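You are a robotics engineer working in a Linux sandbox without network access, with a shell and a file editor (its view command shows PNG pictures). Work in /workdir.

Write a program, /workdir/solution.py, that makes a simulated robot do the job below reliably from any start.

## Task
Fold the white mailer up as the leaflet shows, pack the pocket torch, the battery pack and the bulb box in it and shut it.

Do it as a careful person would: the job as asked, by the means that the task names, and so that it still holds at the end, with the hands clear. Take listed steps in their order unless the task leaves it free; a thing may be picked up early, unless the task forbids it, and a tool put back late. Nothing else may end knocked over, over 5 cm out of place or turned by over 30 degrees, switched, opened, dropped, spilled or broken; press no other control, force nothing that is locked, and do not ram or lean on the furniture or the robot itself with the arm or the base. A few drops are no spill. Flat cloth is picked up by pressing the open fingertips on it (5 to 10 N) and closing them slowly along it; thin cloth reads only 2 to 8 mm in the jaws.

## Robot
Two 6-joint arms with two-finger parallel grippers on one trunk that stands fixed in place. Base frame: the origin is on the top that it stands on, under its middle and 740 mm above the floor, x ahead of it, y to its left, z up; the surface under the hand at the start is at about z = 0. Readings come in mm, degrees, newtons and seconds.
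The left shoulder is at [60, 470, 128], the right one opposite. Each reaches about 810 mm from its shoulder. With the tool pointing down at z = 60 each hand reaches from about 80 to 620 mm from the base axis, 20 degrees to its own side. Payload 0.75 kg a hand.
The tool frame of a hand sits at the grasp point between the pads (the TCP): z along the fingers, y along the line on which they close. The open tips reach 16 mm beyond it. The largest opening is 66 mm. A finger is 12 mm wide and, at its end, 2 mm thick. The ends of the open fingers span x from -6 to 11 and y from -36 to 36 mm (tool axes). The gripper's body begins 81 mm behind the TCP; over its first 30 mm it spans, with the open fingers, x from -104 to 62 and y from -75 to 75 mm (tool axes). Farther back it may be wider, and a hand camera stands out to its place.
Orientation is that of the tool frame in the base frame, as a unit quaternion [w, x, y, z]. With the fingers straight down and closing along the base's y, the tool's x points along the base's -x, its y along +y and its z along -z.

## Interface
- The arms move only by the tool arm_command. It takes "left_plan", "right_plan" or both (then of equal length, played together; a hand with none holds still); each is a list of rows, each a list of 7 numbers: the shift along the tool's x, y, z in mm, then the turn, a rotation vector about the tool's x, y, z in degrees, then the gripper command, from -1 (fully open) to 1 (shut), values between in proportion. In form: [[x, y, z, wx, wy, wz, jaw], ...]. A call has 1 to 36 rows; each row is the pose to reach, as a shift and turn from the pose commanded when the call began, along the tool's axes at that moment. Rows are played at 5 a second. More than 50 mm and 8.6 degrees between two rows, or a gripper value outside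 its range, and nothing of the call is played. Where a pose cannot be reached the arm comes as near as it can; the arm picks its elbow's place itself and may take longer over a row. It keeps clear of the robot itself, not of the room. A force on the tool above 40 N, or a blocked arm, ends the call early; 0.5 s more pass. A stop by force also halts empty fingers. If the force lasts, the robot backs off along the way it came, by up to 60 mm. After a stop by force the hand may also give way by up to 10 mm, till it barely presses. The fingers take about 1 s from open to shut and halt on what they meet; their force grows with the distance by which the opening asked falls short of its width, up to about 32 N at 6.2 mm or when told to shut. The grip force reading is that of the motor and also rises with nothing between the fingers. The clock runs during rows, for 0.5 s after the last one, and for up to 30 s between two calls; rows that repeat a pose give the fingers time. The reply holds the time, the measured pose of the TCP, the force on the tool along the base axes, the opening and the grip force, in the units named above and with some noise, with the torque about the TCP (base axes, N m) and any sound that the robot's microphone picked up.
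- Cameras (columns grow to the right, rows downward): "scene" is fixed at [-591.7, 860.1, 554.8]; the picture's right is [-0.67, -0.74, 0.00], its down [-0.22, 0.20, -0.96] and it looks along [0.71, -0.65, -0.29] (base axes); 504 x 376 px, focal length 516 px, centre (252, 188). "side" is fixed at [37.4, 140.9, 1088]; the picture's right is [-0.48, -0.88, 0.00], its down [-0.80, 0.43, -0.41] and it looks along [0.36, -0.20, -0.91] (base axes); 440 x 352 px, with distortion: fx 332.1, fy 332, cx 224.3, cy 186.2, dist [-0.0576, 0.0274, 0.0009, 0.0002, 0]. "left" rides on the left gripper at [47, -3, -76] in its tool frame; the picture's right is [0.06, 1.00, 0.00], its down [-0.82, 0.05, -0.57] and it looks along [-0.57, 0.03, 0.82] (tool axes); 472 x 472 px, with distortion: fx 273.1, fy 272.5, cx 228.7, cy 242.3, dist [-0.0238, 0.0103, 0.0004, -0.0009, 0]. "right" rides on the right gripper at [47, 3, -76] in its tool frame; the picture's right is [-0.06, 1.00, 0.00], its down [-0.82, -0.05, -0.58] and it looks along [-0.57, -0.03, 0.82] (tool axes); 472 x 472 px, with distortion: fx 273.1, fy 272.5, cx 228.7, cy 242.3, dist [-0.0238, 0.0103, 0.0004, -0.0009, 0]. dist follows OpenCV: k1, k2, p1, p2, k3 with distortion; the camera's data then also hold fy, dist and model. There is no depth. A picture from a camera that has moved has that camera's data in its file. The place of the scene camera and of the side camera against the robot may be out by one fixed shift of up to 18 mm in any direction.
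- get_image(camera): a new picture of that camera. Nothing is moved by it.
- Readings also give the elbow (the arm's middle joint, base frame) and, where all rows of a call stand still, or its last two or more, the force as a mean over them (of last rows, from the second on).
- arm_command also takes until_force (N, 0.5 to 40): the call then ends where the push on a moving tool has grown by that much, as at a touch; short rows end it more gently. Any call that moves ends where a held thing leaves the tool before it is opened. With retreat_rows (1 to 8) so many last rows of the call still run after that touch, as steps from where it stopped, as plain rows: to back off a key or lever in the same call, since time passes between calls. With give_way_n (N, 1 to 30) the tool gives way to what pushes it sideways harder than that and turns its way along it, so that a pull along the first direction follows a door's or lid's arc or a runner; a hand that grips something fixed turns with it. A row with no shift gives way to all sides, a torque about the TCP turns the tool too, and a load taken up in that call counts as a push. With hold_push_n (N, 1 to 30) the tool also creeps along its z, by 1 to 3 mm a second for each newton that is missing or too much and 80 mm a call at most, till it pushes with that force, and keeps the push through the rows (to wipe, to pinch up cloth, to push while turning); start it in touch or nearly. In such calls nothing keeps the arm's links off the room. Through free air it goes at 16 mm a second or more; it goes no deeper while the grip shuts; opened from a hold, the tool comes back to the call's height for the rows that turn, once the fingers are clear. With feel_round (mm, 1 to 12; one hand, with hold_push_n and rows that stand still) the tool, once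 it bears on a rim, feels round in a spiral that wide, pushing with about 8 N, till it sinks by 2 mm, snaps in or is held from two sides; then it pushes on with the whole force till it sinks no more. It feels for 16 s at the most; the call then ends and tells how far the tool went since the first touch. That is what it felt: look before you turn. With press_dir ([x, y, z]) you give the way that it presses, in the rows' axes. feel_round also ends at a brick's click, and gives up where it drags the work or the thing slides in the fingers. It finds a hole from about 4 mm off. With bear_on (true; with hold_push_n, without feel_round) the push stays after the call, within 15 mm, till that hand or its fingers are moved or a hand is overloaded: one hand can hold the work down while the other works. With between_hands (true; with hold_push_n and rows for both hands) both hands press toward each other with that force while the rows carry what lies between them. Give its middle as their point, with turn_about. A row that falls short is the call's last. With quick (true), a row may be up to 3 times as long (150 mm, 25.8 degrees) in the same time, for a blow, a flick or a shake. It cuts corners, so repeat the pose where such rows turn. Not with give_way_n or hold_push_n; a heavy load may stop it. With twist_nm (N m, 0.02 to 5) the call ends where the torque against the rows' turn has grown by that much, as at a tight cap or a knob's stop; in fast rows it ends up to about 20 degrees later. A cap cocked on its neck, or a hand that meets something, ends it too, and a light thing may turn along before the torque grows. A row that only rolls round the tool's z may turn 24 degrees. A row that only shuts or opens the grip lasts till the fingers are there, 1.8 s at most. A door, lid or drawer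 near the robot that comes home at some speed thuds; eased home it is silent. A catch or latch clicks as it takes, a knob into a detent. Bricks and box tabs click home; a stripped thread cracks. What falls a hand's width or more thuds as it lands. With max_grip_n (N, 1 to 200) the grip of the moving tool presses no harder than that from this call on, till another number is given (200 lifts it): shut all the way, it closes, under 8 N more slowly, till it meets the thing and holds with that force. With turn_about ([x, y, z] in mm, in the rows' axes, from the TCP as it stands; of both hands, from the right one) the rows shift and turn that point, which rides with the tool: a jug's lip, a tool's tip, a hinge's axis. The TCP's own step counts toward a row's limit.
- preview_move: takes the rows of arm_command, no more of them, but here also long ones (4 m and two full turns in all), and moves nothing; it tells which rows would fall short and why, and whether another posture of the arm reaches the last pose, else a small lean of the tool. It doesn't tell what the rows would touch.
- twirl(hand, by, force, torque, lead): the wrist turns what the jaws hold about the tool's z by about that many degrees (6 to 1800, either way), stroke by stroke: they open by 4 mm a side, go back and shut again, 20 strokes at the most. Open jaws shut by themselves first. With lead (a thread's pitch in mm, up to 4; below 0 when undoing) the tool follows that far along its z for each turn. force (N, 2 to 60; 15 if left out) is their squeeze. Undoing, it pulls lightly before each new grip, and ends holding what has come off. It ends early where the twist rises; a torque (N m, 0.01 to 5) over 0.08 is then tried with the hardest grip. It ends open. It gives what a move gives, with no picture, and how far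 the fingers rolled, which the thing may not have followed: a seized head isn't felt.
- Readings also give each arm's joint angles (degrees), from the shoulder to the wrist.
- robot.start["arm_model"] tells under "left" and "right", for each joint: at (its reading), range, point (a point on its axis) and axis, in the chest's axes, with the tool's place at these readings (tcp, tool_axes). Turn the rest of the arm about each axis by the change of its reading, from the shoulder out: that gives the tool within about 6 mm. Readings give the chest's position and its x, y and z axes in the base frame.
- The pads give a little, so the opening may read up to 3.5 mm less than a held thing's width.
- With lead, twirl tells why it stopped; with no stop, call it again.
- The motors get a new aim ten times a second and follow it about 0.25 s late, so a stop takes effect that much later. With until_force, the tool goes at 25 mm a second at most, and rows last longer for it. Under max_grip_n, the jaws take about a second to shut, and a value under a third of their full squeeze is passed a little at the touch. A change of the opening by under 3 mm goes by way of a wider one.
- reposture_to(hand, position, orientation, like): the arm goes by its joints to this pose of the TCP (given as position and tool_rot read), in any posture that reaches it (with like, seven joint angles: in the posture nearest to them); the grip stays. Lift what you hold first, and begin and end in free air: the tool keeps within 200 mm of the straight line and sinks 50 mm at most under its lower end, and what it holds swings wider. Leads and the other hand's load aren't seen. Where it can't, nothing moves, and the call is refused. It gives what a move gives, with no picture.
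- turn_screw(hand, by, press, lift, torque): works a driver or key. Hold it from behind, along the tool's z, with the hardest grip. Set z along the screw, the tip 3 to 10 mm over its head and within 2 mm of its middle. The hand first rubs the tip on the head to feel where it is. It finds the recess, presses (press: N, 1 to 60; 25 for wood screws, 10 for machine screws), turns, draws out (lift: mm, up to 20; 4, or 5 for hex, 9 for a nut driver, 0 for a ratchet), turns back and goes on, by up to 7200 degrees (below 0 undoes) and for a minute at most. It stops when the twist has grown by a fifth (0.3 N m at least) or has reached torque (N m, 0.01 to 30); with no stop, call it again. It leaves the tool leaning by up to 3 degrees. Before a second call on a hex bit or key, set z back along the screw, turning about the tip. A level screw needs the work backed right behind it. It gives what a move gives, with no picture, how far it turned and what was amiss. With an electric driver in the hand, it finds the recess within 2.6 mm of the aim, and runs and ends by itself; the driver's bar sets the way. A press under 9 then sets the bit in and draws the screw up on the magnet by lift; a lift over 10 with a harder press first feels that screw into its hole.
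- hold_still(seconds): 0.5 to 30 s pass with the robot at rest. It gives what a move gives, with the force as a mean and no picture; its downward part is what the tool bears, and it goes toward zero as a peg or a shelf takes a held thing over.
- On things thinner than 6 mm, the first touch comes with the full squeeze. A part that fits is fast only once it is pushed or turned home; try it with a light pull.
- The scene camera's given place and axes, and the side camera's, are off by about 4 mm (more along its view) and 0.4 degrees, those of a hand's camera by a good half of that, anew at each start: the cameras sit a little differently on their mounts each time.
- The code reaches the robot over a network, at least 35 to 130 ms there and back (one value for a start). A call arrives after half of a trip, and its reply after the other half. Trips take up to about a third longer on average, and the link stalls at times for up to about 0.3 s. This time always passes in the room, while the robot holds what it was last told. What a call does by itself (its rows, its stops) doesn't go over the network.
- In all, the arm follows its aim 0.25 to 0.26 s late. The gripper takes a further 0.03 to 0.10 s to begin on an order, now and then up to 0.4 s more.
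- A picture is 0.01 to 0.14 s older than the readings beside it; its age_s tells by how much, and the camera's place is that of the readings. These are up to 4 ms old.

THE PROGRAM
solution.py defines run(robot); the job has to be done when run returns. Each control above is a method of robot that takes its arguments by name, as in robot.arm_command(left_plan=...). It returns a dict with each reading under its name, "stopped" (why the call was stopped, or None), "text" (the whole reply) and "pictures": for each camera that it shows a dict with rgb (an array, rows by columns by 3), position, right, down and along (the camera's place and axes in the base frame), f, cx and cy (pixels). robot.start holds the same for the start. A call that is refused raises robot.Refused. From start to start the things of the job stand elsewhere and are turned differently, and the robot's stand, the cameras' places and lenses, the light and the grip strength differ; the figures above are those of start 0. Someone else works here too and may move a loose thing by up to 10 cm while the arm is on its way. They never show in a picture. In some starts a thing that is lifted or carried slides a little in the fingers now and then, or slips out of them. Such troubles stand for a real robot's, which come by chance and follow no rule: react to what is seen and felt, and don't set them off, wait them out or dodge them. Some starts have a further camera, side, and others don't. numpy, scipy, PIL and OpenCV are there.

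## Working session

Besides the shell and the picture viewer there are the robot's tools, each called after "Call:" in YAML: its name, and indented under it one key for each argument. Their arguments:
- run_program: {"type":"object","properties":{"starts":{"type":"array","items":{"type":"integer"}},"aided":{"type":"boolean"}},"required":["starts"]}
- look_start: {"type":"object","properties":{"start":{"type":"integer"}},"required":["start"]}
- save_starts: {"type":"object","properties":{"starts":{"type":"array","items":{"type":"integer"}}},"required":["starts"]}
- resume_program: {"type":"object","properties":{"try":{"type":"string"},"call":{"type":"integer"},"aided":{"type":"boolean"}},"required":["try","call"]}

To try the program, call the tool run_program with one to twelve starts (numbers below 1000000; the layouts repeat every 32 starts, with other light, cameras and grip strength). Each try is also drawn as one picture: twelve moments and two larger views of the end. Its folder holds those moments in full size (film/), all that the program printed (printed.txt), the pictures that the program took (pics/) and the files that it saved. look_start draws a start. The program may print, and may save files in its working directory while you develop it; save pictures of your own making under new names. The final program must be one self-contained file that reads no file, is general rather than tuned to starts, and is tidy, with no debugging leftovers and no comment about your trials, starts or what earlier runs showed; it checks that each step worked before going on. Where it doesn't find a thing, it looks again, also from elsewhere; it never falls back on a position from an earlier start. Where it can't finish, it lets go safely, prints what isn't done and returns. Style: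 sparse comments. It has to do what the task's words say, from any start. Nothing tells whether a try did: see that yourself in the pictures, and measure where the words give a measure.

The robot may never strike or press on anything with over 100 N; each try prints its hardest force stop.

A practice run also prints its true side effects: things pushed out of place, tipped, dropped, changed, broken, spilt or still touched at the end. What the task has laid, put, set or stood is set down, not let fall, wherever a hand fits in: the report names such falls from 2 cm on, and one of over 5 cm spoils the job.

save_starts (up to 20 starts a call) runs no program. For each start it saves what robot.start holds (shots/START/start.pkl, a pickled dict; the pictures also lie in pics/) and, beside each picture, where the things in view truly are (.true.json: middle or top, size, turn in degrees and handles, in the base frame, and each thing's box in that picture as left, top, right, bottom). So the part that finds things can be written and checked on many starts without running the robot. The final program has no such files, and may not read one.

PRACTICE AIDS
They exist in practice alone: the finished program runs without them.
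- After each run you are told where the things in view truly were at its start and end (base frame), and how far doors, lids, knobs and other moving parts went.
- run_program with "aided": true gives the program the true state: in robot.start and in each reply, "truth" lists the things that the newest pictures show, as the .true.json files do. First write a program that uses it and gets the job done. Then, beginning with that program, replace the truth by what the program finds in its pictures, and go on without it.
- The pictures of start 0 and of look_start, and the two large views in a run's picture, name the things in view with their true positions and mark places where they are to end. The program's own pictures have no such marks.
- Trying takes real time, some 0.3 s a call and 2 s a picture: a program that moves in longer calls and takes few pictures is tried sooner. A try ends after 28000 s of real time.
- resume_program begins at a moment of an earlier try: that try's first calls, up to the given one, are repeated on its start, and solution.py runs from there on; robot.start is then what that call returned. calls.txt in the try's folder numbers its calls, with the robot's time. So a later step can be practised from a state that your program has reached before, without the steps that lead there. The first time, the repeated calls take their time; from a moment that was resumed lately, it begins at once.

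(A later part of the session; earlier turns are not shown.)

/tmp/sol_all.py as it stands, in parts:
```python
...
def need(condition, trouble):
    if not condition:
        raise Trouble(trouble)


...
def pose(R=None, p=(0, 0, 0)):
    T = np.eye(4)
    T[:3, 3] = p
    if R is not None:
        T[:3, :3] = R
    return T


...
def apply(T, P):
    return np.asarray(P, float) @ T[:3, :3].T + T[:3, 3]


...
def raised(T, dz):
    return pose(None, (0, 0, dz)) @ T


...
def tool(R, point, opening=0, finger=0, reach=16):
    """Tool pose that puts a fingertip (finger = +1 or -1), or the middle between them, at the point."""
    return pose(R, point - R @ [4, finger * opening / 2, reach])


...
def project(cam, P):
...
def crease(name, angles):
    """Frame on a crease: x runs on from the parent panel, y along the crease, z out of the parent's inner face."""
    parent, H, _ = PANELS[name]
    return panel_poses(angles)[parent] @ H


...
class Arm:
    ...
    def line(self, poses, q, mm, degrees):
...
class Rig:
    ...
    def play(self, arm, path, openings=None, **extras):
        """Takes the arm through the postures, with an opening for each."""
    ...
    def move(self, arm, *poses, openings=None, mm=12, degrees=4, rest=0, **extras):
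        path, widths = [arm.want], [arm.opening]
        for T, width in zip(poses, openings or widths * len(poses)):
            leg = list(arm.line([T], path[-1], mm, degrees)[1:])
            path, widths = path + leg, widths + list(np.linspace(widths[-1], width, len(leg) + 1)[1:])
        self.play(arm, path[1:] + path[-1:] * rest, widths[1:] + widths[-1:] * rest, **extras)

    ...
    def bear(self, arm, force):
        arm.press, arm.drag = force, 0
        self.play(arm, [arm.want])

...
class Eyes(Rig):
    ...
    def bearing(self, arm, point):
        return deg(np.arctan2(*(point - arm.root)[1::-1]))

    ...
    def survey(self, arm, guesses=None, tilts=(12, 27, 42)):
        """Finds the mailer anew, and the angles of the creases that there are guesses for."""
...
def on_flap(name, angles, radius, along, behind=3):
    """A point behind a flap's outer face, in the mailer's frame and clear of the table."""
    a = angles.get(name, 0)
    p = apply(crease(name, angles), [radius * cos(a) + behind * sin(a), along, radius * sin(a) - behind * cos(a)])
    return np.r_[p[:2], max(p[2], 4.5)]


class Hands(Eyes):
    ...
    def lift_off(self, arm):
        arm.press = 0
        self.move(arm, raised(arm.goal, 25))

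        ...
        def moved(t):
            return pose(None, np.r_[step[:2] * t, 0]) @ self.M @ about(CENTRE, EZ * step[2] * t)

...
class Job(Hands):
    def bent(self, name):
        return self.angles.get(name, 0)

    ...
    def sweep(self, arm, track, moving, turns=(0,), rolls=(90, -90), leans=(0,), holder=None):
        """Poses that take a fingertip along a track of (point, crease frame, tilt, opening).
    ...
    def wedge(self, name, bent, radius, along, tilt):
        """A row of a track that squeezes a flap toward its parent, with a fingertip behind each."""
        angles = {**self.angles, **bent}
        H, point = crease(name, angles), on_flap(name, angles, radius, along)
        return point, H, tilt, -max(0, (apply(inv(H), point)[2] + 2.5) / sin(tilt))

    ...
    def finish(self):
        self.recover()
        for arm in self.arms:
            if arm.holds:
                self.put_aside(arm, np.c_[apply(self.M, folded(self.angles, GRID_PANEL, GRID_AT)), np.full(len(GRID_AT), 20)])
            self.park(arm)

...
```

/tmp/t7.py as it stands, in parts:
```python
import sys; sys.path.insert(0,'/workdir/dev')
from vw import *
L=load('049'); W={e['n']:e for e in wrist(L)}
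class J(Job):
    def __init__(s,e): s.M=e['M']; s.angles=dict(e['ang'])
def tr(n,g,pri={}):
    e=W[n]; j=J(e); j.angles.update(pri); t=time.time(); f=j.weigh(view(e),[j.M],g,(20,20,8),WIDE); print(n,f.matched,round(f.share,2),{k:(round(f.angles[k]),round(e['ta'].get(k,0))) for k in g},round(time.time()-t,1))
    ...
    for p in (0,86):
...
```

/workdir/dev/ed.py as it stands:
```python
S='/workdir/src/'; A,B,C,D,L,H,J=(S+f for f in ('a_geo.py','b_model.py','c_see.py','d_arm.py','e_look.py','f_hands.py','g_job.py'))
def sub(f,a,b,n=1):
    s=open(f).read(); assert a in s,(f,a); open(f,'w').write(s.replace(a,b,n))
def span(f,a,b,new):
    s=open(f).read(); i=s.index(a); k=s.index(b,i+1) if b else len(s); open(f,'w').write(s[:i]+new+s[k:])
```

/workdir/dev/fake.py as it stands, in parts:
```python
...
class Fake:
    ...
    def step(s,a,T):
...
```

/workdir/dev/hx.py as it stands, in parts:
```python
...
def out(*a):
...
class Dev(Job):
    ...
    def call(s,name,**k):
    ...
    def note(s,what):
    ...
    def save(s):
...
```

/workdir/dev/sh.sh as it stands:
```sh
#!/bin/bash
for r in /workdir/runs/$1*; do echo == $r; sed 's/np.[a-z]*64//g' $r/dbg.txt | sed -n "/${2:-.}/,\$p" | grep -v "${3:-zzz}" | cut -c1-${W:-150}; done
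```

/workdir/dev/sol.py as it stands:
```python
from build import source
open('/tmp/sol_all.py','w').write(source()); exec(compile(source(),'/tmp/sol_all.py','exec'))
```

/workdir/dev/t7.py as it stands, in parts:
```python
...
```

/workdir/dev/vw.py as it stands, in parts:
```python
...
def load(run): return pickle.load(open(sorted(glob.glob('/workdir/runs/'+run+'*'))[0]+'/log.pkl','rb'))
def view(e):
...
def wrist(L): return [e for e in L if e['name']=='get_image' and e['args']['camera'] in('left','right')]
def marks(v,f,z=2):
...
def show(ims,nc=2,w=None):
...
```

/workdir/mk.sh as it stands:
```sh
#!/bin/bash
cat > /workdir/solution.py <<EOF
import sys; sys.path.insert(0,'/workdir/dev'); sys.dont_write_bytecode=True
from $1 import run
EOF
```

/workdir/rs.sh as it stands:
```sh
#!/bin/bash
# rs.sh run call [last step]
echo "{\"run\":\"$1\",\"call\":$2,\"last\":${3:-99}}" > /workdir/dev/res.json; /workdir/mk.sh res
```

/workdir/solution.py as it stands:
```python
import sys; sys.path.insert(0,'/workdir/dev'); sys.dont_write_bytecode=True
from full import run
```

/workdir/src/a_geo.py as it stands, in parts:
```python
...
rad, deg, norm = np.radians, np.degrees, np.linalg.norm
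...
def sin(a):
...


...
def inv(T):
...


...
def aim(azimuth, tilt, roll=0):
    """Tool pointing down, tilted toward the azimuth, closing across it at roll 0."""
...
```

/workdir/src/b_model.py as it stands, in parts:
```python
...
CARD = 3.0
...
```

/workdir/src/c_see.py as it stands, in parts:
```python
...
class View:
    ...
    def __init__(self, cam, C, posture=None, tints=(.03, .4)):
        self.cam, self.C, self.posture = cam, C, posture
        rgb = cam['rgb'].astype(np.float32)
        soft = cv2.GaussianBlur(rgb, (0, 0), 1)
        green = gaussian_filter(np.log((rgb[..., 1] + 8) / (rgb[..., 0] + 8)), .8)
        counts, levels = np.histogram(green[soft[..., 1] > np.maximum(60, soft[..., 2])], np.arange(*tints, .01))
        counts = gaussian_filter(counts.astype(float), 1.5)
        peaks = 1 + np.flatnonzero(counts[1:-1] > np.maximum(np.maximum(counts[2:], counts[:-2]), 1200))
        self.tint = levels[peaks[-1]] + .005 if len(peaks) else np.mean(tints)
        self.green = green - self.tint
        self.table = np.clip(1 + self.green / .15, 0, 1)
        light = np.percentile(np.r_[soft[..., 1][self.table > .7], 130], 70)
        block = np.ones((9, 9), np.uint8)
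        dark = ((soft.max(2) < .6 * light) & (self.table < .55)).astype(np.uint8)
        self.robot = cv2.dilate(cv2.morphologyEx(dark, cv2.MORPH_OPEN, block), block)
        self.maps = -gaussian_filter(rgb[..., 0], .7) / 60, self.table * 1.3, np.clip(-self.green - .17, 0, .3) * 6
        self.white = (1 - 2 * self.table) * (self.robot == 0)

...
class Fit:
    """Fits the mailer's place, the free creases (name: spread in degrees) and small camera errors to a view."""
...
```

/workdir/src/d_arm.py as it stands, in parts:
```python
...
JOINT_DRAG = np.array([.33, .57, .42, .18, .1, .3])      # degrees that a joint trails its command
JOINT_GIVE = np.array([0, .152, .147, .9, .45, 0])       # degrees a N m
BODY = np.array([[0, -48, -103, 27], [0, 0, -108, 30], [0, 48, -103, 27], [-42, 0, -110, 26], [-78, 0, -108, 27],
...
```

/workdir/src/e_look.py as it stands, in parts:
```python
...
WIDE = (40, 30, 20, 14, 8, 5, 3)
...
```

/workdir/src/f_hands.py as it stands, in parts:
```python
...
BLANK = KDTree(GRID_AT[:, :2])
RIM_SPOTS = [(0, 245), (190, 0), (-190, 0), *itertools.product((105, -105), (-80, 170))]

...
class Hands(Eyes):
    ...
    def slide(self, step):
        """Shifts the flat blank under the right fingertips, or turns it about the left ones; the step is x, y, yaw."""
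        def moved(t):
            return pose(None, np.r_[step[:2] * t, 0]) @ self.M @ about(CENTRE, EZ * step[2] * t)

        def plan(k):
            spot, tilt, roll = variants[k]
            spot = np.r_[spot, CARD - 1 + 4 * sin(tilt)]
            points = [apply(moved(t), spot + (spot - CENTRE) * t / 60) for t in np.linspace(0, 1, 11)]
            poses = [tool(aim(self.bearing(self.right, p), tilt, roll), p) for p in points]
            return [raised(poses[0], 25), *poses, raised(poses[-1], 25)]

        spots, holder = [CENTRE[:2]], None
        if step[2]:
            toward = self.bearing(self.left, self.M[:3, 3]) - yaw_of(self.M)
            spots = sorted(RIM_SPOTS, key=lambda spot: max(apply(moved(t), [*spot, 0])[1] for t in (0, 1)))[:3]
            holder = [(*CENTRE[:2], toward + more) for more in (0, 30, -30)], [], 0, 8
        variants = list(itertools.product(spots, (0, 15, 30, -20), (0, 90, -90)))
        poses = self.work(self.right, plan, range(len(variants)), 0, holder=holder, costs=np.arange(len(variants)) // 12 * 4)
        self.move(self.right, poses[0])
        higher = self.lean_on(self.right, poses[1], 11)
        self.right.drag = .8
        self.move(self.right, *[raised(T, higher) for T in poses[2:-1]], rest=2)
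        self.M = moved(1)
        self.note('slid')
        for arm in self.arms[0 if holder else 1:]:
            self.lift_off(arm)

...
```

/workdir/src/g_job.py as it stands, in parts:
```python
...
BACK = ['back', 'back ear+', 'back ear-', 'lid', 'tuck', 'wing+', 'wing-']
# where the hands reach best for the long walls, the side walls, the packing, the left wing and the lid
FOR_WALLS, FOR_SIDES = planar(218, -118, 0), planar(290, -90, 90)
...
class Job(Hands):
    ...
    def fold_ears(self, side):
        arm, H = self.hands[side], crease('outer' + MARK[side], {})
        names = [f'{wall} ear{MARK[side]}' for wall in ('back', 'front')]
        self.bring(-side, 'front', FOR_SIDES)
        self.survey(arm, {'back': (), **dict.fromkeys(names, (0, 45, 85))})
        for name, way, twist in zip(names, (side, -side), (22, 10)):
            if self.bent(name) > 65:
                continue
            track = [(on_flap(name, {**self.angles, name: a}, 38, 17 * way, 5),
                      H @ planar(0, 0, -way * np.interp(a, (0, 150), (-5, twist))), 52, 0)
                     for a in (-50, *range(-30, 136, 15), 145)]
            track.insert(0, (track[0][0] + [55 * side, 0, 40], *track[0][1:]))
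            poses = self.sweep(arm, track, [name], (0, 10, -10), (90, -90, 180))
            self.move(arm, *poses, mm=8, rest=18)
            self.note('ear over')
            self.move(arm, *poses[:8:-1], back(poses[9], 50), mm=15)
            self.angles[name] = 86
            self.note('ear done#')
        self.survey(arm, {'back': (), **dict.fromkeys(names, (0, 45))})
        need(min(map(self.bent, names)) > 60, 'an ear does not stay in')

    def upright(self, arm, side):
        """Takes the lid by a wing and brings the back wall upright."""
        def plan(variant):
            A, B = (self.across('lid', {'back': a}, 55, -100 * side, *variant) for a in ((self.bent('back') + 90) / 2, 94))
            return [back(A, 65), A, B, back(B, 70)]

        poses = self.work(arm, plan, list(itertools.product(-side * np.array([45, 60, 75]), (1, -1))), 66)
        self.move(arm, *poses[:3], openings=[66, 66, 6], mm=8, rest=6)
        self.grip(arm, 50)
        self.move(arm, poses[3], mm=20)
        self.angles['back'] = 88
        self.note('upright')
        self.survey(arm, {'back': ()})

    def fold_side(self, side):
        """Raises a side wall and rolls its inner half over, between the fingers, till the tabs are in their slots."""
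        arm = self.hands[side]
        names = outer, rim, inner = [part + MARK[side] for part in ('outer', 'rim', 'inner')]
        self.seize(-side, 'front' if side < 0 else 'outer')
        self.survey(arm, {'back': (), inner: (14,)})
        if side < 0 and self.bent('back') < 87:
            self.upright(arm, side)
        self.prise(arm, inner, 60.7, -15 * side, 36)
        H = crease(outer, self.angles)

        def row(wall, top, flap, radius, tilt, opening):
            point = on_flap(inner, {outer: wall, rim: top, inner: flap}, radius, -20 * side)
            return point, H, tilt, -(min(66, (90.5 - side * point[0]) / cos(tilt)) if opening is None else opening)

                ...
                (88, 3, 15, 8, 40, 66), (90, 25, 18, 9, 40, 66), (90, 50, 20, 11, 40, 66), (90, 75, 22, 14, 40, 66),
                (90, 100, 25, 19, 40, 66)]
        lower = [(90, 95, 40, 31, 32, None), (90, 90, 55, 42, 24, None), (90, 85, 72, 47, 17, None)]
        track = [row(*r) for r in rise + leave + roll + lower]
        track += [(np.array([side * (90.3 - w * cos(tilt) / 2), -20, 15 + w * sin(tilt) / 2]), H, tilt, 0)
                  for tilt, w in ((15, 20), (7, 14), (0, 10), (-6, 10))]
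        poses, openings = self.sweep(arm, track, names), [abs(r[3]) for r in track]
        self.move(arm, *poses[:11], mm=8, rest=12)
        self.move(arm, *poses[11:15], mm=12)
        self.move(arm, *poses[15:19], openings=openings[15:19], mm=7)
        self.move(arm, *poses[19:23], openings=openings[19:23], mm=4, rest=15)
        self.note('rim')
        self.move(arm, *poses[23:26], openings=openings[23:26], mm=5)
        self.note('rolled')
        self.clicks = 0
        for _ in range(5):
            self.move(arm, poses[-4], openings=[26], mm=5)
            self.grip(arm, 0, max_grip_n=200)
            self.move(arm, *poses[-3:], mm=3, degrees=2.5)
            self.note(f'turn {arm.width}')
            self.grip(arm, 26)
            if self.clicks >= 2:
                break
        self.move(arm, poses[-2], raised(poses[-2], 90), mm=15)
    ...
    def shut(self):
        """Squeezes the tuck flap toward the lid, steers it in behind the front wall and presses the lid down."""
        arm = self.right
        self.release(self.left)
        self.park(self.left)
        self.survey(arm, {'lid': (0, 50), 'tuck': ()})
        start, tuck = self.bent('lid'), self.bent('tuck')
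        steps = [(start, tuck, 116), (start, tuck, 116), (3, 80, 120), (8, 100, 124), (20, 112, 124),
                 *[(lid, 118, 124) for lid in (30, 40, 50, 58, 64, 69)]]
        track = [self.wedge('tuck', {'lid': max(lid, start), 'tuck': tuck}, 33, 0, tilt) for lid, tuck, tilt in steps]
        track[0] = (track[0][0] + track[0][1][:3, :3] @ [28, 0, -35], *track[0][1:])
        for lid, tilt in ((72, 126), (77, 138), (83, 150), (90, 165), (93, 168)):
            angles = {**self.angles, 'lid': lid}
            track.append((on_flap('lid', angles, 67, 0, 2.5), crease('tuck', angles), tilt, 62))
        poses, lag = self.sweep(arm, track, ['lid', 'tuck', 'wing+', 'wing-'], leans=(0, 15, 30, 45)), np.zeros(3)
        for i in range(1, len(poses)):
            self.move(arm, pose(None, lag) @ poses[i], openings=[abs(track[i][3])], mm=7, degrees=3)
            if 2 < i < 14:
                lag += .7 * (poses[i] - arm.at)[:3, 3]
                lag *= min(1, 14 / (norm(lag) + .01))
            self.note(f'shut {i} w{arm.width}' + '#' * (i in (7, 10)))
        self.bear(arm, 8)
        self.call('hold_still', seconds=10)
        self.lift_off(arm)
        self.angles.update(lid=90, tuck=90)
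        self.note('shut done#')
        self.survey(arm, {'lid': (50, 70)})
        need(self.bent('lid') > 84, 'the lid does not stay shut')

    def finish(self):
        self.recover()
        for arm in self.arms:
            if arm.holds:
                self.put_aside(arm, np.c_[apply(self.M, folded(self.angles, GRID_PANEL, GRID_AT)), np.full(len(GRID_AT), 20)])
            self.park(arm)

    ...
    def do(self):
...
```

```bash
cd /workdir/dev; cat > /tmp/t8.py <<'E'
import sys; sys.path.insert(0,'/workdir/dev')
from vw import *
L=load('049'); W={e['n']:e for e in wrist(L)}; ims=[]
for n,m,box in ((461,'-',(130,90,380,340)),(480,'-',(60,130,310,380))):
  e=W[n]; v=view(e)
  for p in (0,86):
    f=Fit(v,e['M'],{**e['ang'],'back ear'+m:85,'front ear'+m:p},dict.fromkeys(['front','back','back ear'+m,'front ear'+m],8),(20,20,8),reaches=WIDE)
    im,c=marks(v,f,3); print(n,p,c,f.score,v.tint); x0,y0,x1,y1=np.array(box)*3; ims.append(im[y0:y1,x0:x1])
  mp=cv2.resize((np.clip(v.maps[2],0,1.8)*140).astype(np.uint8),None,fx=3,fy=3)[::-1,::-1]; ims.append(np.dstack([mp]*3)[y0:y1,x0:x1])
show(ims,3,560)
E
python3 /tmp/t8.py
```

```text
461 0 [(52, 63), (138, 145), (26, 60)] 202.0 0.17500000000000002
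461 86 [(52, 58), (129, 136), (34, 64)] 203.0 0.17500000000000002
480 0 [(56, 63), (101, 116), (6, 56)] 139.66666666666666 0.17500000000000002
480 86 [(56, 63), (91, 104), (9, 47)] 138.66666666666666 0.17500000000000002
```

View /workdir/pics/a.png

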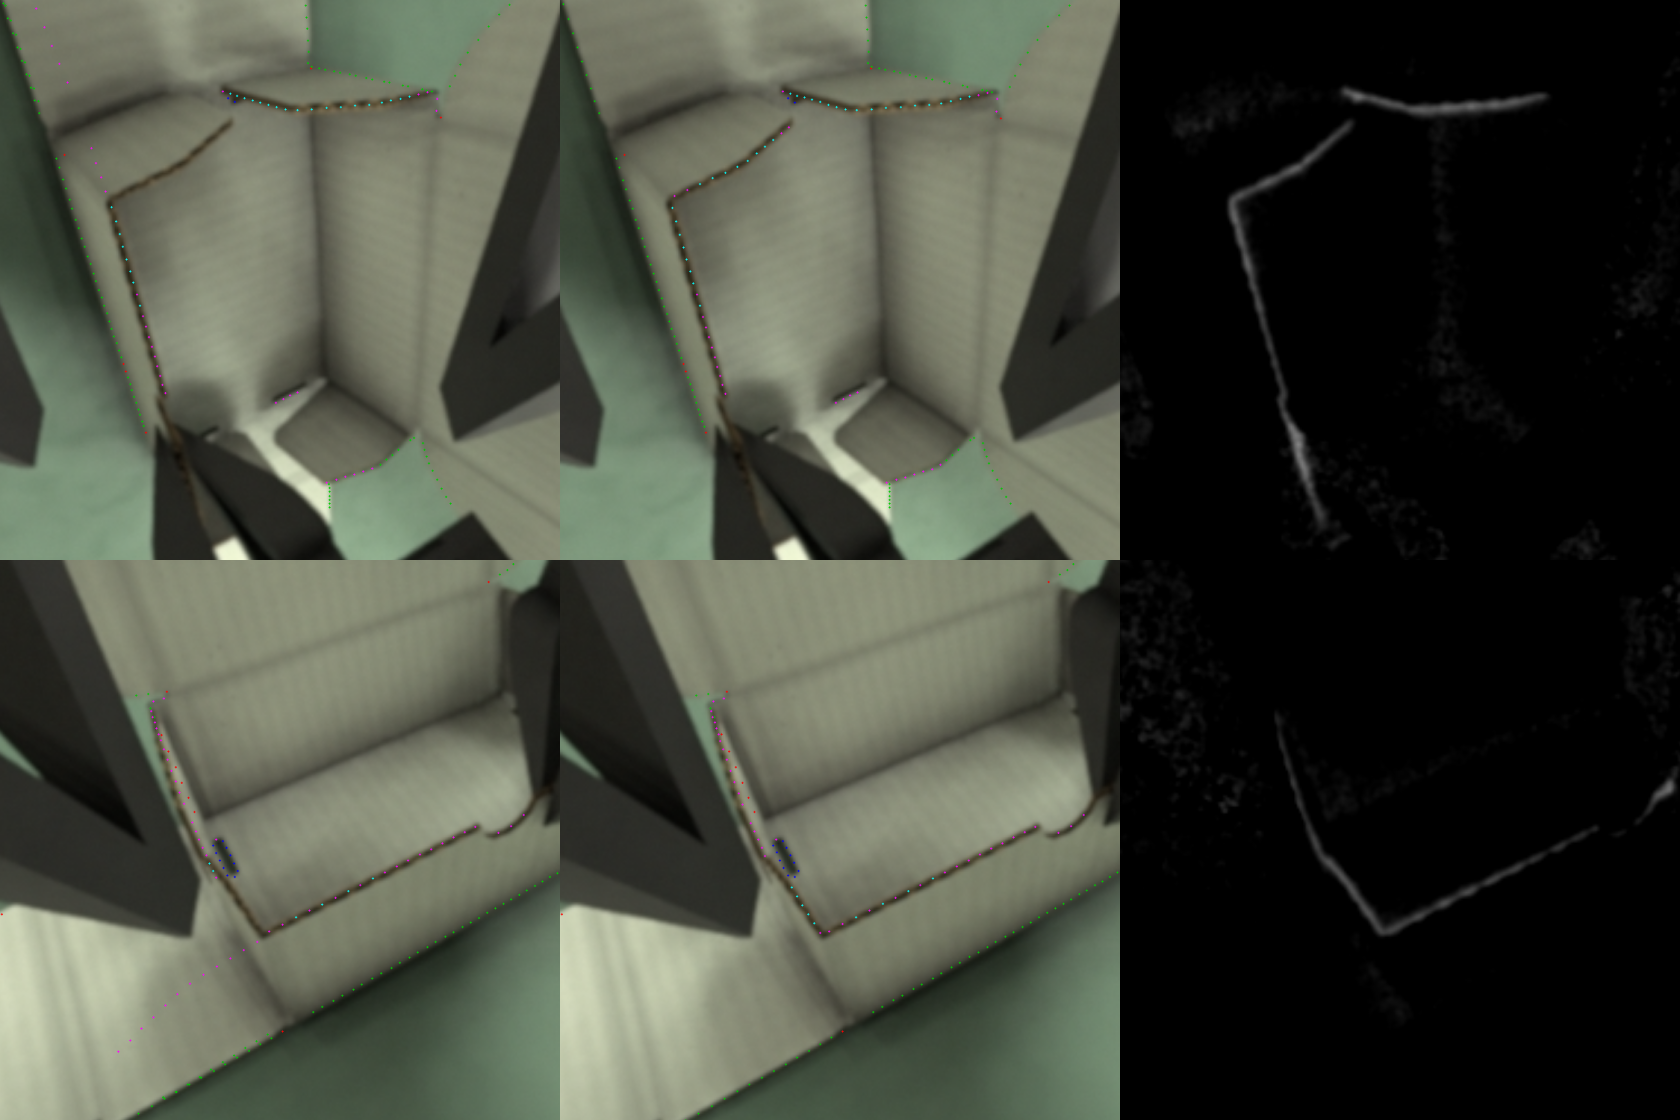

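```bash
cd /workdir/dev; python3 - <<'E'
from ed import *
sub(C,"np.clip(-self.green - .17, 0, .3) * 6","np.clip(-self.green - .17, 0, .2) * 11")
E
python3 /tmp/t7.py | cut -c1-140; cat > /tmp/t8.py <<'E'
import sys; sys.path.insert(0,'/workdir/dev')
from vw import *
L=load('049'); W={e['n']:e for e in wrist(L)}; ims=[]
for n in (961,1004):
  e=W[n]; v=view(e); u=471-project(v.cam,apply(inv(v.C),apply(e['M'],[0,0,50]))); x0,y0=np.clip((u-135).astype(int)*3,0,3*(472-270))
  for g in (dict(front=8,back=8,lid=8),dict(front=8,back=8)):
    f=Fit(v,e['M'],{**e['ang'],'lid':91,'tuck':89},g,(20,20,8),reaches=WIDE)
    im,c=marks(v,f,3); print(n,c,f.score,{k:round(f.angles[k]) for k in g}); ims.append(im[y0:y0+810,x0:x0+810])
show(ims,2,750)
E
python3 /tmp/t8.py
```

```text
403 247 0.83 {'front': (90, 88), 'back': (83, 84), 'back ear+': (80, 77), 'front ear+': (-2, 85)} 0.8
403 239 0.84 {'front': (90, 88), 'back': (83, 84), 'back ear+': (79, 77), 'front ear+': (87, 85)} 0.7
422 299 0.76 {'front': (90, 89), 'back': (83, 83), 'back ear+': (79, 77), 'front ear+': (88, 85)} 0.8
422 296 0.77 {'front': (90, 89), 'back': (83, 83), 'back ear+': (81, 77), 'front ear+': (88, 85)} 0.8
461 230 0.94 {'front': (91, 90), 'back': (81, 80), 'back ear-': (84, 83), 'front ear-': (86, 84)} 0.7
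461 230 0.94 {'front': (91, 90), 'back': (81, 80), 'back ear-': (84, 83), 'front ear-': (86, 84)} 0.8
480 175 0.89 {'front': (91, 89), 'back': (80, 80), 'back ear-': (85, 83), 'front ear-': (-3, 84)} 0.7
480 168 0.87 {'front': (91, 89), 'back': (80, 80), 'back ear-': (84, 83), 'front ear-': (85, 84)} 0.7
492 248 0.89 {'front': (91, 90), 'back': (80, 80), 'back ear-': (84, 83), 'front ear-': (90, 88)} 0.8
492 249 0.89 {'front': (91, 90), 'back': (80, 80), 'back ear-': (84, 83), 'front ear-': (90, 88)} 0.7
382 268 0.77 {'front': (87, 88), 'back': (81, 81), 'back ear+': (-7, -8), 'front ear+': (-1, -18)} 0.7
382 268 0.77 {'front': (87, 88), 'back': (81, 81), 'back ear+': (-8, -8), 'front ear+': (-1, -18)} 0.7
439 213 0.83 {'front': (91, 89), 'back': (83, 82), 'back ear-': (-8, -8), 'front ear-': (-1, -18)} 0.7
439 212 0.83 {'front': (91, 89), 'back': (83, 82), 'back ear-': (-8, -8), 'front ear-': (-1, -18)} 0.7
961 197 0.85 {'front': (86, 88), 'back': (91, 91), 'lid': (82, 91)} 0.3
968 207 0.69 {'front': (88, 88), 'back': (92, 91), 'lid': (83, 91)} 0.3
998 182 0.75 {'front': (87, 88), 'back': (92, 91), 'lid': (81, 91)} 0.3
1004 248 0.75 {'front': (88, 88), 'back': (91, 91), 'lid': (78, 91)} 0.4
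1032 253 0.94 {'front': (89, 88), 'back': (91, 91), 'lid': (86, 91)} 0.3
736 [[np.float64(0.21)], [np.float64(0.11)], [np.float64(0.03)]]
787 [[np.float64(0.21)], [np.float64(0.1)], [np.float64(0.04)]]
835 [[np.float64(0.17)], [np.float64(0.11)], [np.float64(0.05)]]
837 [[np.float64(0.18)], [np.float64(0.12)], [np.float64(0.05)]]
961 [(4, 10), (195, 225), (0, 6)] 187.10563029397107 {'front': 86, 'back': 91, 'lid': 82}
961 [(10, 11), (157, 187), (33, 45)] 190.0 {'front': 87, 'back': 91}
1004 [(4, 11), (204, 314), (33, 50)] 192.0 {'front': 89, 'back': 92, 'lid': 84}
1004 [(7, 12), (163, 264), (34, 55)] 166.33333333333334 {'front': 89, 'back': 91}
```

View /workdir/pics/a.png

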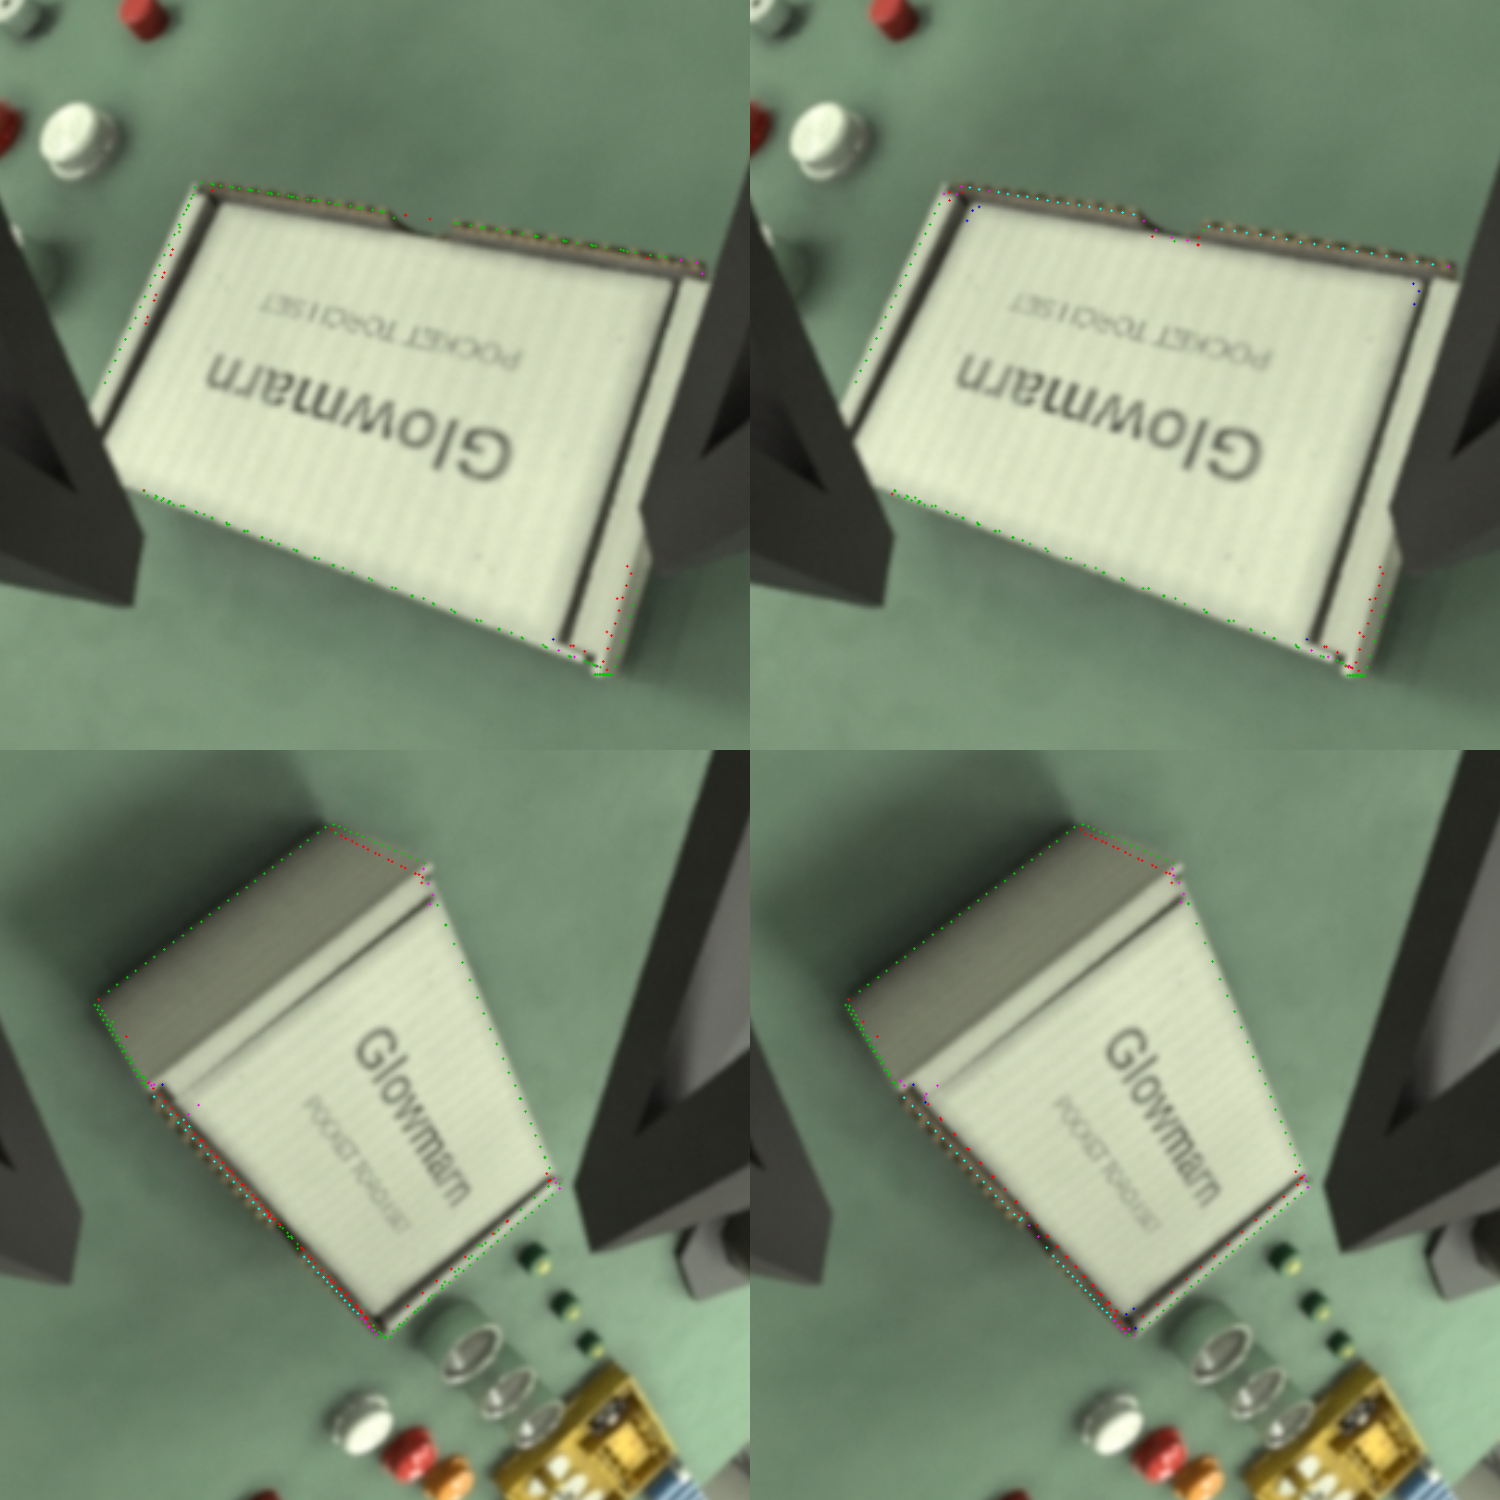

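```bash
cd /workdir/dev; python3 - <<'E'
from ed import *
sub(J,"self.survey(arm, {'back': (), **dict.fromkeys(names, (0, 45, 85))})","self.survey(arm, {**WALLS, **dict.fromkeys(names, (0, 45, 85))})")
sub(J,"self.survey(arm, {'back': (), **dict.fromkeys(names, (0, 45))})","self.survey(arm, {**WALLS, **dict.fromkeys(names, (0, 45))})")
sub(J,"        self.survey(arm, {'back': ()})\n","        self.survey(arm, WALLS)\n")
sub(J,"        self.survey(arm, {'back': (), inner: (14,)})\n","        self.survey(arm, {**WALLS, **({outer: (0, 55), rim: (0, 55), inner: ()} if self.bent(inner) > 9.5 else {})})\n")
sub(J,"# where the hands reach best","WALLS = {'front': (), 'back': ()}\n# where the hands reach best")
sub(J,"""        self.move(arm, *poses[11:15], mm=12)
""","""        self.angles[outer], self.clicks = 55, 0
        self.move(arm, *poses[11:15], mm=12)
""")
sub(J,"""        self.note('rim')
""","""        self.note('rim')
        self.angles.update({rim: 55, inner: 35})
""")
sub(J,"""        self.clicks = 0
        for _ in range(5):""","""        for _ in range(5):""")
span(J,"        start, tuck = self.bent('lid'), self.bent('tuck')","    def finish(self):",'''        start, tuck = self.bent('lid'), self.bent('tuck')
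        steps = [(start, tuck, 116), (start, tuck, 116), (3, 80, 120), (8, 100, 124), (20, 112, 124),
                 *[(lid, 118, 124) for lid in (30, 40, 50, 58, 64, 69)]] if start < 72 else []
        track = [self.wedge('tuck', {'lid': max(lid, start), 'tuck': tuck}, 33, 0, tilt) for lid, tuck, tilt in steps]
        for lid, tilt in ((72, 126), (77, 138), (83, 150), (90, 165), (93, 168)):
            angles = {**self.angles, 'lid': lid}
            track.append((on_flap('lid', angles, 67, 0, 2.5), crease('tuck', angles), tilt, 62))
        track[0] = (track[0][0] + track[0][1][:3, :3] @ [28, 0, -35], *track[0][1:])
        poses, lag = self.sweep(arm, track, ['lid', 'tuck', 'wing+', 'wing-'], leans=(0, 15, 30, 45)), np.zeros(3)
        for i in range(1, len(poses)):
            self.move(arm, pose(None, lag) @ poses[i], openings=[abs(track[i][3])], mm=7, degrees=3)
            if 2 < i < len(poses) - 2:
                lag += .7 * (poses[i] - arm.at)[:3, 3]
                lag *= min(1, 14 / (norm(lag) + .01))
            self.note(f'shut {i} w{arm.width}' + '#' * (i in (7, 10)))
        self.bear(arm, 8)
        self.call('hold_still', seconds=10)
        above = (arm.at - poses[-1])[2, 3]
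        self.note(f'above {above:.1f}')
        self.lift_off(arm)
        self.angles.update(lid=90, tuck=90)
        self.note('shut done#')
        self.survey(arm, {**WALLS, 'lid': (50, 65)})
        need(above < 12 and self.bent('lid') > 74, 'the lid does not stay shut')

''')
span(H,"        self.move(self.right, poses[0])\n        higher","        self.M = moved(1)",'''        self.move(self.right, poses[0], raised(poses[1], 1), mm=6)
        self.right.press, self.right.drag = 6, 1
        self.play(self.right, self.right.line([poses[1]] * 4 + poses[2:-1], self.right.want, 9, 4),
                  hold_push_n=13, press_dir=(-poses[1][2, :3]).tolist())
''')
E
cat > upto.py <<'E'
from hx import *
import traceback,json
def run(robot):
    j=Dev(robot); j.lastt=json.load(open('/workdir/dev/res.json'))['last']
    try: j.do()
    except Exception: out(traceback.format_exc()); raise
    finally: j.save()
E
cd ..; ./rs.sh 049 56 1; cat solution.py; ls runs/049_start0
```

```text
import sys; sys.path.insert(0,'/workdir/dev'); sys.dont_write_bytecode=True
from res import run
calls.txt
dbg.txt
film
film.png
log.pkl
mark_1002.pkl
mark_270.pkl
mark_309.pkl
mark_31.pkl
mark_367.pkl
mark_408.pkl
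mark_424.pkl
mark_466.pkl
mark_492.pkl
mark_525.pkl
mark_56.pkl
mark_584.pkl
mark_627.pkl
mark_741.pkl
mark_792.pkl
mark_837.pkl
mark_866.pkl
mark_902.pkl
mark_922.pkl
mark_966.pkl
pics
printed.txt
solution.py
```

```bash
cd /workdir; sed -n '1,3p;54,58p' runs/049_start0/calls.txt | cut -c1-150; tail -2 runs/049_start0/calls.txt | cut -c1-150
```

```text
1 0.1 s get_image
2 1.8 s reposture_to
3 2.0 s get_image
54 66.5 s reposture_to
55 67.3 s arm_command
56 69.0 s arm_command
57 71.5 s reposture_to
58 72.9 s arm_command
1035 1579.2 s arm_command
1036 1581.2 s reposture_to
```

Call:
resume_program:
  try: "049_start0"
  call: 56
  aided: true

```text
start 0: the program ran to its end; ended at 316 s after 169 calls; force stops 1, the hardest at 40 N; side effects: none; picture: runs/050_start0/film.png
truly, at the start (base frame, mm): white mailer middle [230.0, -233.0, 2.0], turned -92.0 degrees; pocket torch middle [424.0, 51.0, 9.0], turned 81.0 degrees; white mailer inside top [234.0, -233.0, 3.0], turned -92.0 degrees; battery pack middle [329.0, -509.0, 8.0], turned -26.0 degrees; bulb box middle [358.0, -428.0, 8.0], turned 8.0 degrees; lens disc middle [408.0, 435.0, 9.0], turned -90.0 degrees; reflector cup middle [328.0, 435.0, 12.0], turned -90.0 degrees; driver block middle [503.0, 440.0, 13.0], turned -90.0 degrees; lens disc middle [408.0, 360.0, 9.0], turned -90.0 degrees; alloy thumb nut middle [483.0, 380.0, 9.0], turned 90.0 degrees; reflector cup middle [328.0, 360.0, 12.0], turned -90.0 degrees; lamp module middle [258.0, 435.0, 8.0], turned -90.0 degrees; lamp module middle [258.0, 360.0, 8.0], turned -90.0 degrees; lens disc middle [408.0, 285.0, 9.0], turned -90.0 degrees; alloy thumb nut middle [533.0, 335.0, 9.0], turned 90.0 degrees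; reflector cup middle [328.0, 285.0, 12.0], turned -90.0 degrees
truly, at the end (base frame, mm): white mailer middle [215.0, -107.0, 2.0], turned 2.0 degrees; pocket torch middle [489.0, 131.0, 9.0], turned 52.0 degrees; white mailer inside top [215.0, -103.0, 3.0], turned 2.0 degrees; battery pack middle [329.0, -509.0, 8.0], turned -26.0 degrees; bulb box middle [358.0, -428.0, 8.0], turned 8.0 degrees; reflector cup middle [328.0, 360.0, 12.0], turned -90.0 degrees; reflector cup middle [328.0, 435.0, 12.0], turned -90.0 degrees; lens disc middle [408.0, 360.0, 9.0], turned -90.0 degrees; lens disc middle [408.0, 435.0, 9.0], turned -90.0 degrees; lamp module middle [258.0, 360.0, 8.0], turned -90.0 degrees; lamp module middle [258.0, 435.0, 8.0], turned -90.0 degrees; reflector cup middle [328.0, 285.0, 12.0], turned -90.0 degrees; lens disc middle [408.0, 285.0, 9.0], turned -90.0 degrees; lamp module middle [258.0, 285.0, 8.0], turned -90.0 degrees; white mailer right front ear middle [325.0, -187.0, 2.0], turned to 0.1 degrees (shut 90.0, open 0.0); alloy thumb nut middle [483.0, 380.0, 9.0], turned 90.0 degrees
truly, parts that move: white mailer back wall turns from 90 (shut) to 0 (open) degrees: -0 at the start, -0 to 0.1 on the way, -0 at the end; white mailer right back ear turns from 90 (shut) to 0 (open) degrees: 0 at the start, 0 to 0.1 on the way, 0.1 at the end; white mailer right outer wall turns from 90 (shut) to 0 (open) degrees: -0 at the start, -0 to 0.4 on the way, 0 at the end; white mailer front wall turns from 90 (shut) to 0 (open) degrees: 0 at the start, 0 to 0.1 on the way, 0 at the end; white mailer lid turns from 90 (shut) to 0 (open) degrees: -0 at the start, -0 to -0 on the way, 0 at the end; white mailer left back ear turns from 90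 (shut) to 0 (open) degrees: 0 at the start, 0 to 0.1 on the way, 0.1 at the end; white mailer right wall top turns from 90 (shut) to 0 (open) degrees: 0 at the start, -0.3 to 0.1 on the way, 0.1 at the end; white mailer left outer wall turns from 90 (shut) to 0 (open) degrees: -0 at the start, -0 to 0.2 on the way, 0.1 at the end
At laying the blank ready: stopped in row 25 (right hand): the force on the tool passed its limit at 40 N (the readings are from after the stop); the commanded pose is now the measured one
The mailer is folded, packed and shut.
```

```bash
cd /workdir; W=150 dev/sh.sh 050 . | head -80
```

```text
== /workdir/runs/050_start0
 57 STEP laying the blank ready: M(-2,-4,1) r(141,112,229) e(0,-1,1) F(1,-2,-4) clock 70
 63 look 601 0.85 0.00 : M(-1,-5,1)
 70 item pocket torch: (418,55) err(0,5,0)
 75 gripped 15.7: M(-1,-5,1) l(-298,171,1) e(-2,2,-3) F(-1,-1,2)
 83 down 15.7: M(-1,-5,1) l(-376,245,5) e(-1,1,0) F(2,2,2) poc(-376,238,12,145,59) bat(271,106,8,67,0) bul(189,131,8,101,0)
 86 item pocket torch: (495,130) err(-3,5,0)
 86 view steps [-14.2  76.3   0.    0.    0.   92.5 -57.   96.    0. ]: M(-1,-5,1)
 88 work 4 cost 0: M(-1,-5,1)
 93 look 51 0.59 0.00 : M(-2,-3,0)
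 95 slid: M(0,7,3) r(-1,64,3) e(0,9,0) F(10,-1,17)
100 look 529 0.80 0.00 : M(-2,-4,0)
100 view steps [  0.    0.    0.    0.    0.   89.  -62.3  89.5   0. ]: M(-2,-4,0)
100 work 9 cost 1: M(-2,-4,0)
103 work hold [ 0.  54.  13.9] 30 0 cost 2: M(-2,-4,0)
108 look 40 0.67 0.00 : M(-4,-6,0)
116 look 133 0.84 0.00 : M(-3,-2,0)
  118 !! stopped in row 25 (right hand): the force on the tool passed its limit at 40 N (the readings are from after the stop); the commanded pose is 
119 TROUBLE stopped in row 25 (right hand): the force on the tool passed its limit at 40 N (the readings are from after the stop); the commanded pose 
125 STEP laying the blank ready: M(13,12,19) r(171,156,53) e(-1,0,0) F(0,0,-4) clock 166
133 look 763 0.92 0.00 : M(-2,-5,0)
133 view steps [  0.    0.    0.    0.    0.   70.  -75.5  84.6   0. ]: M(-2,-5,0)
133 work 0 cost -1: M(-2,-5,0)
136 work hold [ 0. 54. 26.] 40 0 cost 1: M(-2,-5,0)
141 look 83 0.86 0.00 : M(-5,-4,0)
149 look 168 0.95 0.00 : M(-3,-3,0)
151 slid: M(3,19,-20) r(108,-83,3) e(1,-1,1) F(-9,-7,14)
159 look 623 0.72 0.00 : M(-6,0,0)
159 view steps [  0.    0.    0.    0.    0.   17.4 -98.6  70.7   0. ]: M(-6,0,0)
159 work 1 cost -4: M(-6,0,0)
161 work hold [  0.   54.  -82.5] 40 0 cost 2: M(-6,0,0)
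166 look 143 0.88 0.00 : M(-7,2,0)
174 look 90 0.57 0.00 : M(-4,4,0)
176 slid: M(1,5,-3) r(111,-84,3) e(4,-2,1) F(-11,-7,14)
183 look 696 0.82 0.00 : M(-4,1,0)
183 view steps [   0.     0.     0.     0.     0.     1.4 -104.1   72.1    0. ]: M(-4,1,0)
183 work 4 cost -1: M(-4,1,0)
187 look 64 0.52 0.00 : M(-4,3,0)
189 slid: M(23,5,9) r(18,58,4) e(17,3,1) F(5,-7,16)
193 look 687 0.82 0.00 : M(-5,1,0)
193 view steps [ 0.   0.   0.   0.   0.  -8.5 -7.2 -7.3  0. ]: M(-5,1,0)
193 work 10 cost -4: M(-5,1,0)
196 work hold [   0.    54.  -111.9] 20 180 cost -0: M(-5,1,0)
201 look 52 0.35 0.00 : M(-5,1,0)
209 look 64 0.41 0.00 : M(-5,1,0)
211 slid: M(-4,1,4) r(-97,-83,4) e(9,-1,4) F(6,-11,16)
219 look 613 0.77 0.00 : M(-6,0,0)
219 view steps [ -4.9 -26.8   0.    0.    0.   -1.6   3.   16.    0. ]: M(-6,0,0)
```

```bash
cd /workdir/dev; python3 - <<'E'
from ed import *
sub(D,"JOINT_GIVE = np.array([0, .152","JOINT_GIVE = np.array([.55, .152")
sub(H,"for more in (0, 30, -30)], [], 0, 8","for more in (0, 30, -30)], [], 0, 3")
span(H,"            points = [apply(moved(t), spot","            return [raised(poses[0], 25), *poses",'''            points = [apply(moved(t), spot) for t in np.linspace(0, 1, 11)]
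            ways = np.array([self.bearing(self.right, point) for point in points])
            rolls = roll + ways - ways[5] - step[2] * np.linspace(-.5, .5, 11)
            poses = [tool(aim(way, tilt, roll), point) for way, roll, point in zip(ways, rolls, points)]
''')
sub(H,"""            spot = np.r_[spot, CARD - 1 + 4 * sin(tilt)]
""","""            spot = np.r_[spot, CARD - 1 + 4 * abs(sin(tilt))]
""")
sub(H,"self.right.press, self.right.drag = 6, 1","self.right.press, self.right.drag = 12, .8")
sub(H,"hold_push_n=13","hold_push_n=17")
sub(H,"RIM_SPOTS = [(0, 245), (190, 0), (-190, 0), *itertools.product((105, -105), (-80, 170))]","RIM_SPOTS = [(0, 245), *itertools.product((190, -190), [0]), *itertools.product((105, -105), (-80, 170))]") if 0 else 0
E
sed -n '/def slide/,/def holder/p' ../src/f_hands.py
```

```text
    def slide(self, step):
        """Shifts the flat blank under the right fingertips, or turns it about the left ones; the step is x, y, yaw."""
        def moved(t):
            return pose(None, np.r_[step[:2] * t, 0]) @ self.M @ about(CENTRE, EZ * step[2] * t)

        def plan(k):
            spot, tilt, roll = variants[k]
            spot = np.r_[spot, CARD - 1 + 4 * abs(sin(tilt))]
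            points = [apply(moved(t), spot) for t in np.linspace(0, 1, 11)]
            ways = np.array([self.bearing(self.right, point) for point in points])
            rolls = roll + ways - ways[5] - step[2] * np.linspace(-.5, .5, 11)
            poses = [tool(aim(way, tilt, roll), point) for way, roll, point in zip(ways, rolls, points)]
            return [raised(poses[0], 25), *poses, raised(poses[-1], 25)]

        spots, holder = [CENTRE[:2]], None
        if step[2]:
            toward = self.bearing(self.left, self.M[:3, 3]) - yaw_of(self.M)
            spots = sorted(RIM_SPOTS, key=lambda spot: max(apply(moved(t), [*spot, 0])[1] for t in (0, 1)))[:3]
            holder = [(*CENTRE[:2], toward + more) for more in (0, 30, -30)], [], 0, 3
        variants = list(itertools.product(spots, (0, 15, 30, -20), (0, 90, -90)))
        poses = self.work(self.right, plan, range(len(variants)), 0, holder=holder, costs=np.arange(len(variants)) // 12 * 4)
        self.move(self.right, poses[0], raised(poses[1], 1), mm=6)
        self.right.press, self.right.drag = 12, .8
        self.play(self.right, self.right.line([poses[1]] * 4 + poses[2:-1], self.right.want, 9, 4),
                  hold_push_n=17, press_dir=(-poses[1][2, :3]).tolist())
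        self.M = moved(1)
        self.note('slid')
        for arm in self.arms[0 if holder else 1:]:
            self.lift_off(arm)

    def holder(self, name):
```

Call:
resume_program:
  try: "049_start0"
  call: 56
  aided: true

```text
start 0: the program ran to its end; ended at 275 s after 146 calls; force stops 0; side effects: none; picture: runs/051_start0/film.png
truly, at the start (base frame, mm): white mailer middle [230.0, -233.0, 2.0], turned -92.0 degrees; pocket torch middle [424.0, 51.0, 9.0], turned 81.0 degrees; white mailer inside top [234.0, -233.0, 3.0], turned -92.0 degrees; battery pack middle [329.0, -509.0, 8.0], turned -26.0 degrees; bulb box middle [358.0, -428.0, 8.0], turned 8.0 degrees; lens disc middle [408.0, 435.0, 9.0], turned -90.0 degrees; reflector cup middle [328.0, 435.0, 12.0], turned -90.0 degrees; driver block middle [503.0, 440.0, 13.0], turned -90.0 degrees; lens disc middle [408.0, 360.0, 9.0], turned -90.0 degrees; alloy thumb nut middle [483.0, 380.0, 9.0], turned 90.0 degrees; reflector cup middle [328.0, 360.0, 12.0], turned -90.0 degrees; lamp module middle [258.0, 435.0, 8.0], turned -90.0 degrees; lamp module middle [258.0, 360.0, 8.0], turned -90.0 degrees; lens disc middle [408.0, 285.0, 9.0], turned -90.0 degrees; alloy thumb nut middle [533.0, 335.0, 9.0], turned 90.0 degrees; reflector cup middle [328.0, 285.0, 12.0], turned -90.0 degrees
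truly, at the end (base frame, mm): white mailer middle [210.0, -113.0, 2.0], turned 3.0 degrees; pocket torch middle [492.0, 135.0, 9.0], turned 52.0 degrees; white mailer inside top [209.0, -109.0, 3.0], turned 3.0 degrees; battery pack middle [329.0, -509.0, 8.0], turned -26.0 degrees; bulb box middle [358.0, -428.0, 8.0], turned 8.0 degrees; reflector cup middle [328.0, 435.0, 12.0], turned -90.0 degrees; lens disc middle [408.0, 360.0, 9.0], turned -90.0 degrees; lens disc middle [408.0, 435.0, 9.0], turned -90.0 degrees; lamp module middle [258.0, 435.0, 8.0], turned -90.0 degrees; lens disc middle [408.0, 285.0, 9.0], turned -90.0 degrees; white mailer right front ear middle [322.0, -190.0, 2.0], turned to 0.1 degrees (shut 90.0, open 0.0); alloy thumb nut middle [483.0, 380.0, 9.0], turned 90.0 degrees; driver block middle [503.0, 440.0, 13.0], turned -90.0 degrees; white mailer front wall middle [214.0, -196.0, 2.0], turned to 0.0 degrees (shut 90.0, open 0.0); switch cap middle [488.0, 285.0, 8.0], turned -90.0 degrees; alloy thumb nut middle [533.0, 335.0, 9.0], turned 90.0 degrees
truly, parts that move: white mailer left lid wing turns from 90 (shut) to 0 (open) degrees: 0 at the start, 0 to 0.1 on the way, 0.1 at the end; white mailer left inner wall turns from 90 (shut) to 0 (open) degrees: 0 at the start, 0 to 0 on the way, 0 at the end; white mailer right back ear turns from 90 (shut) to 0 (open) degrees: 0 at the start, 0 to 0.3 on the way, 0.3 at the end; white mailer left back ear turns from 90 (shut) to 0 (open) degrees: 0 at the start, 0 to 0.3 on the way, 0.3 at the end; white mailer right lid wing turns from 90 (shut) to 0 (open) degrees: 0 at the start, 0 to 0.1 on the way, 0.1 at the end; white mailer left wall top turns from 90 (shut) to 0 (open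) degrees: 0 at the start, 0 to 0 on the way, -0 at the end; white mailer right wall top turns from 90 (shut) to 0 (open) degrees: 0 at the start, -0.4 to 0 on the way, -0.3 at the end; white mailer right outer wall turns from 90 (shut) to 0 (open) degrees: -0 at the start, -0 to 0.2 on the way, 0.2 at the end
The mailer is folded, packed and shut.
```

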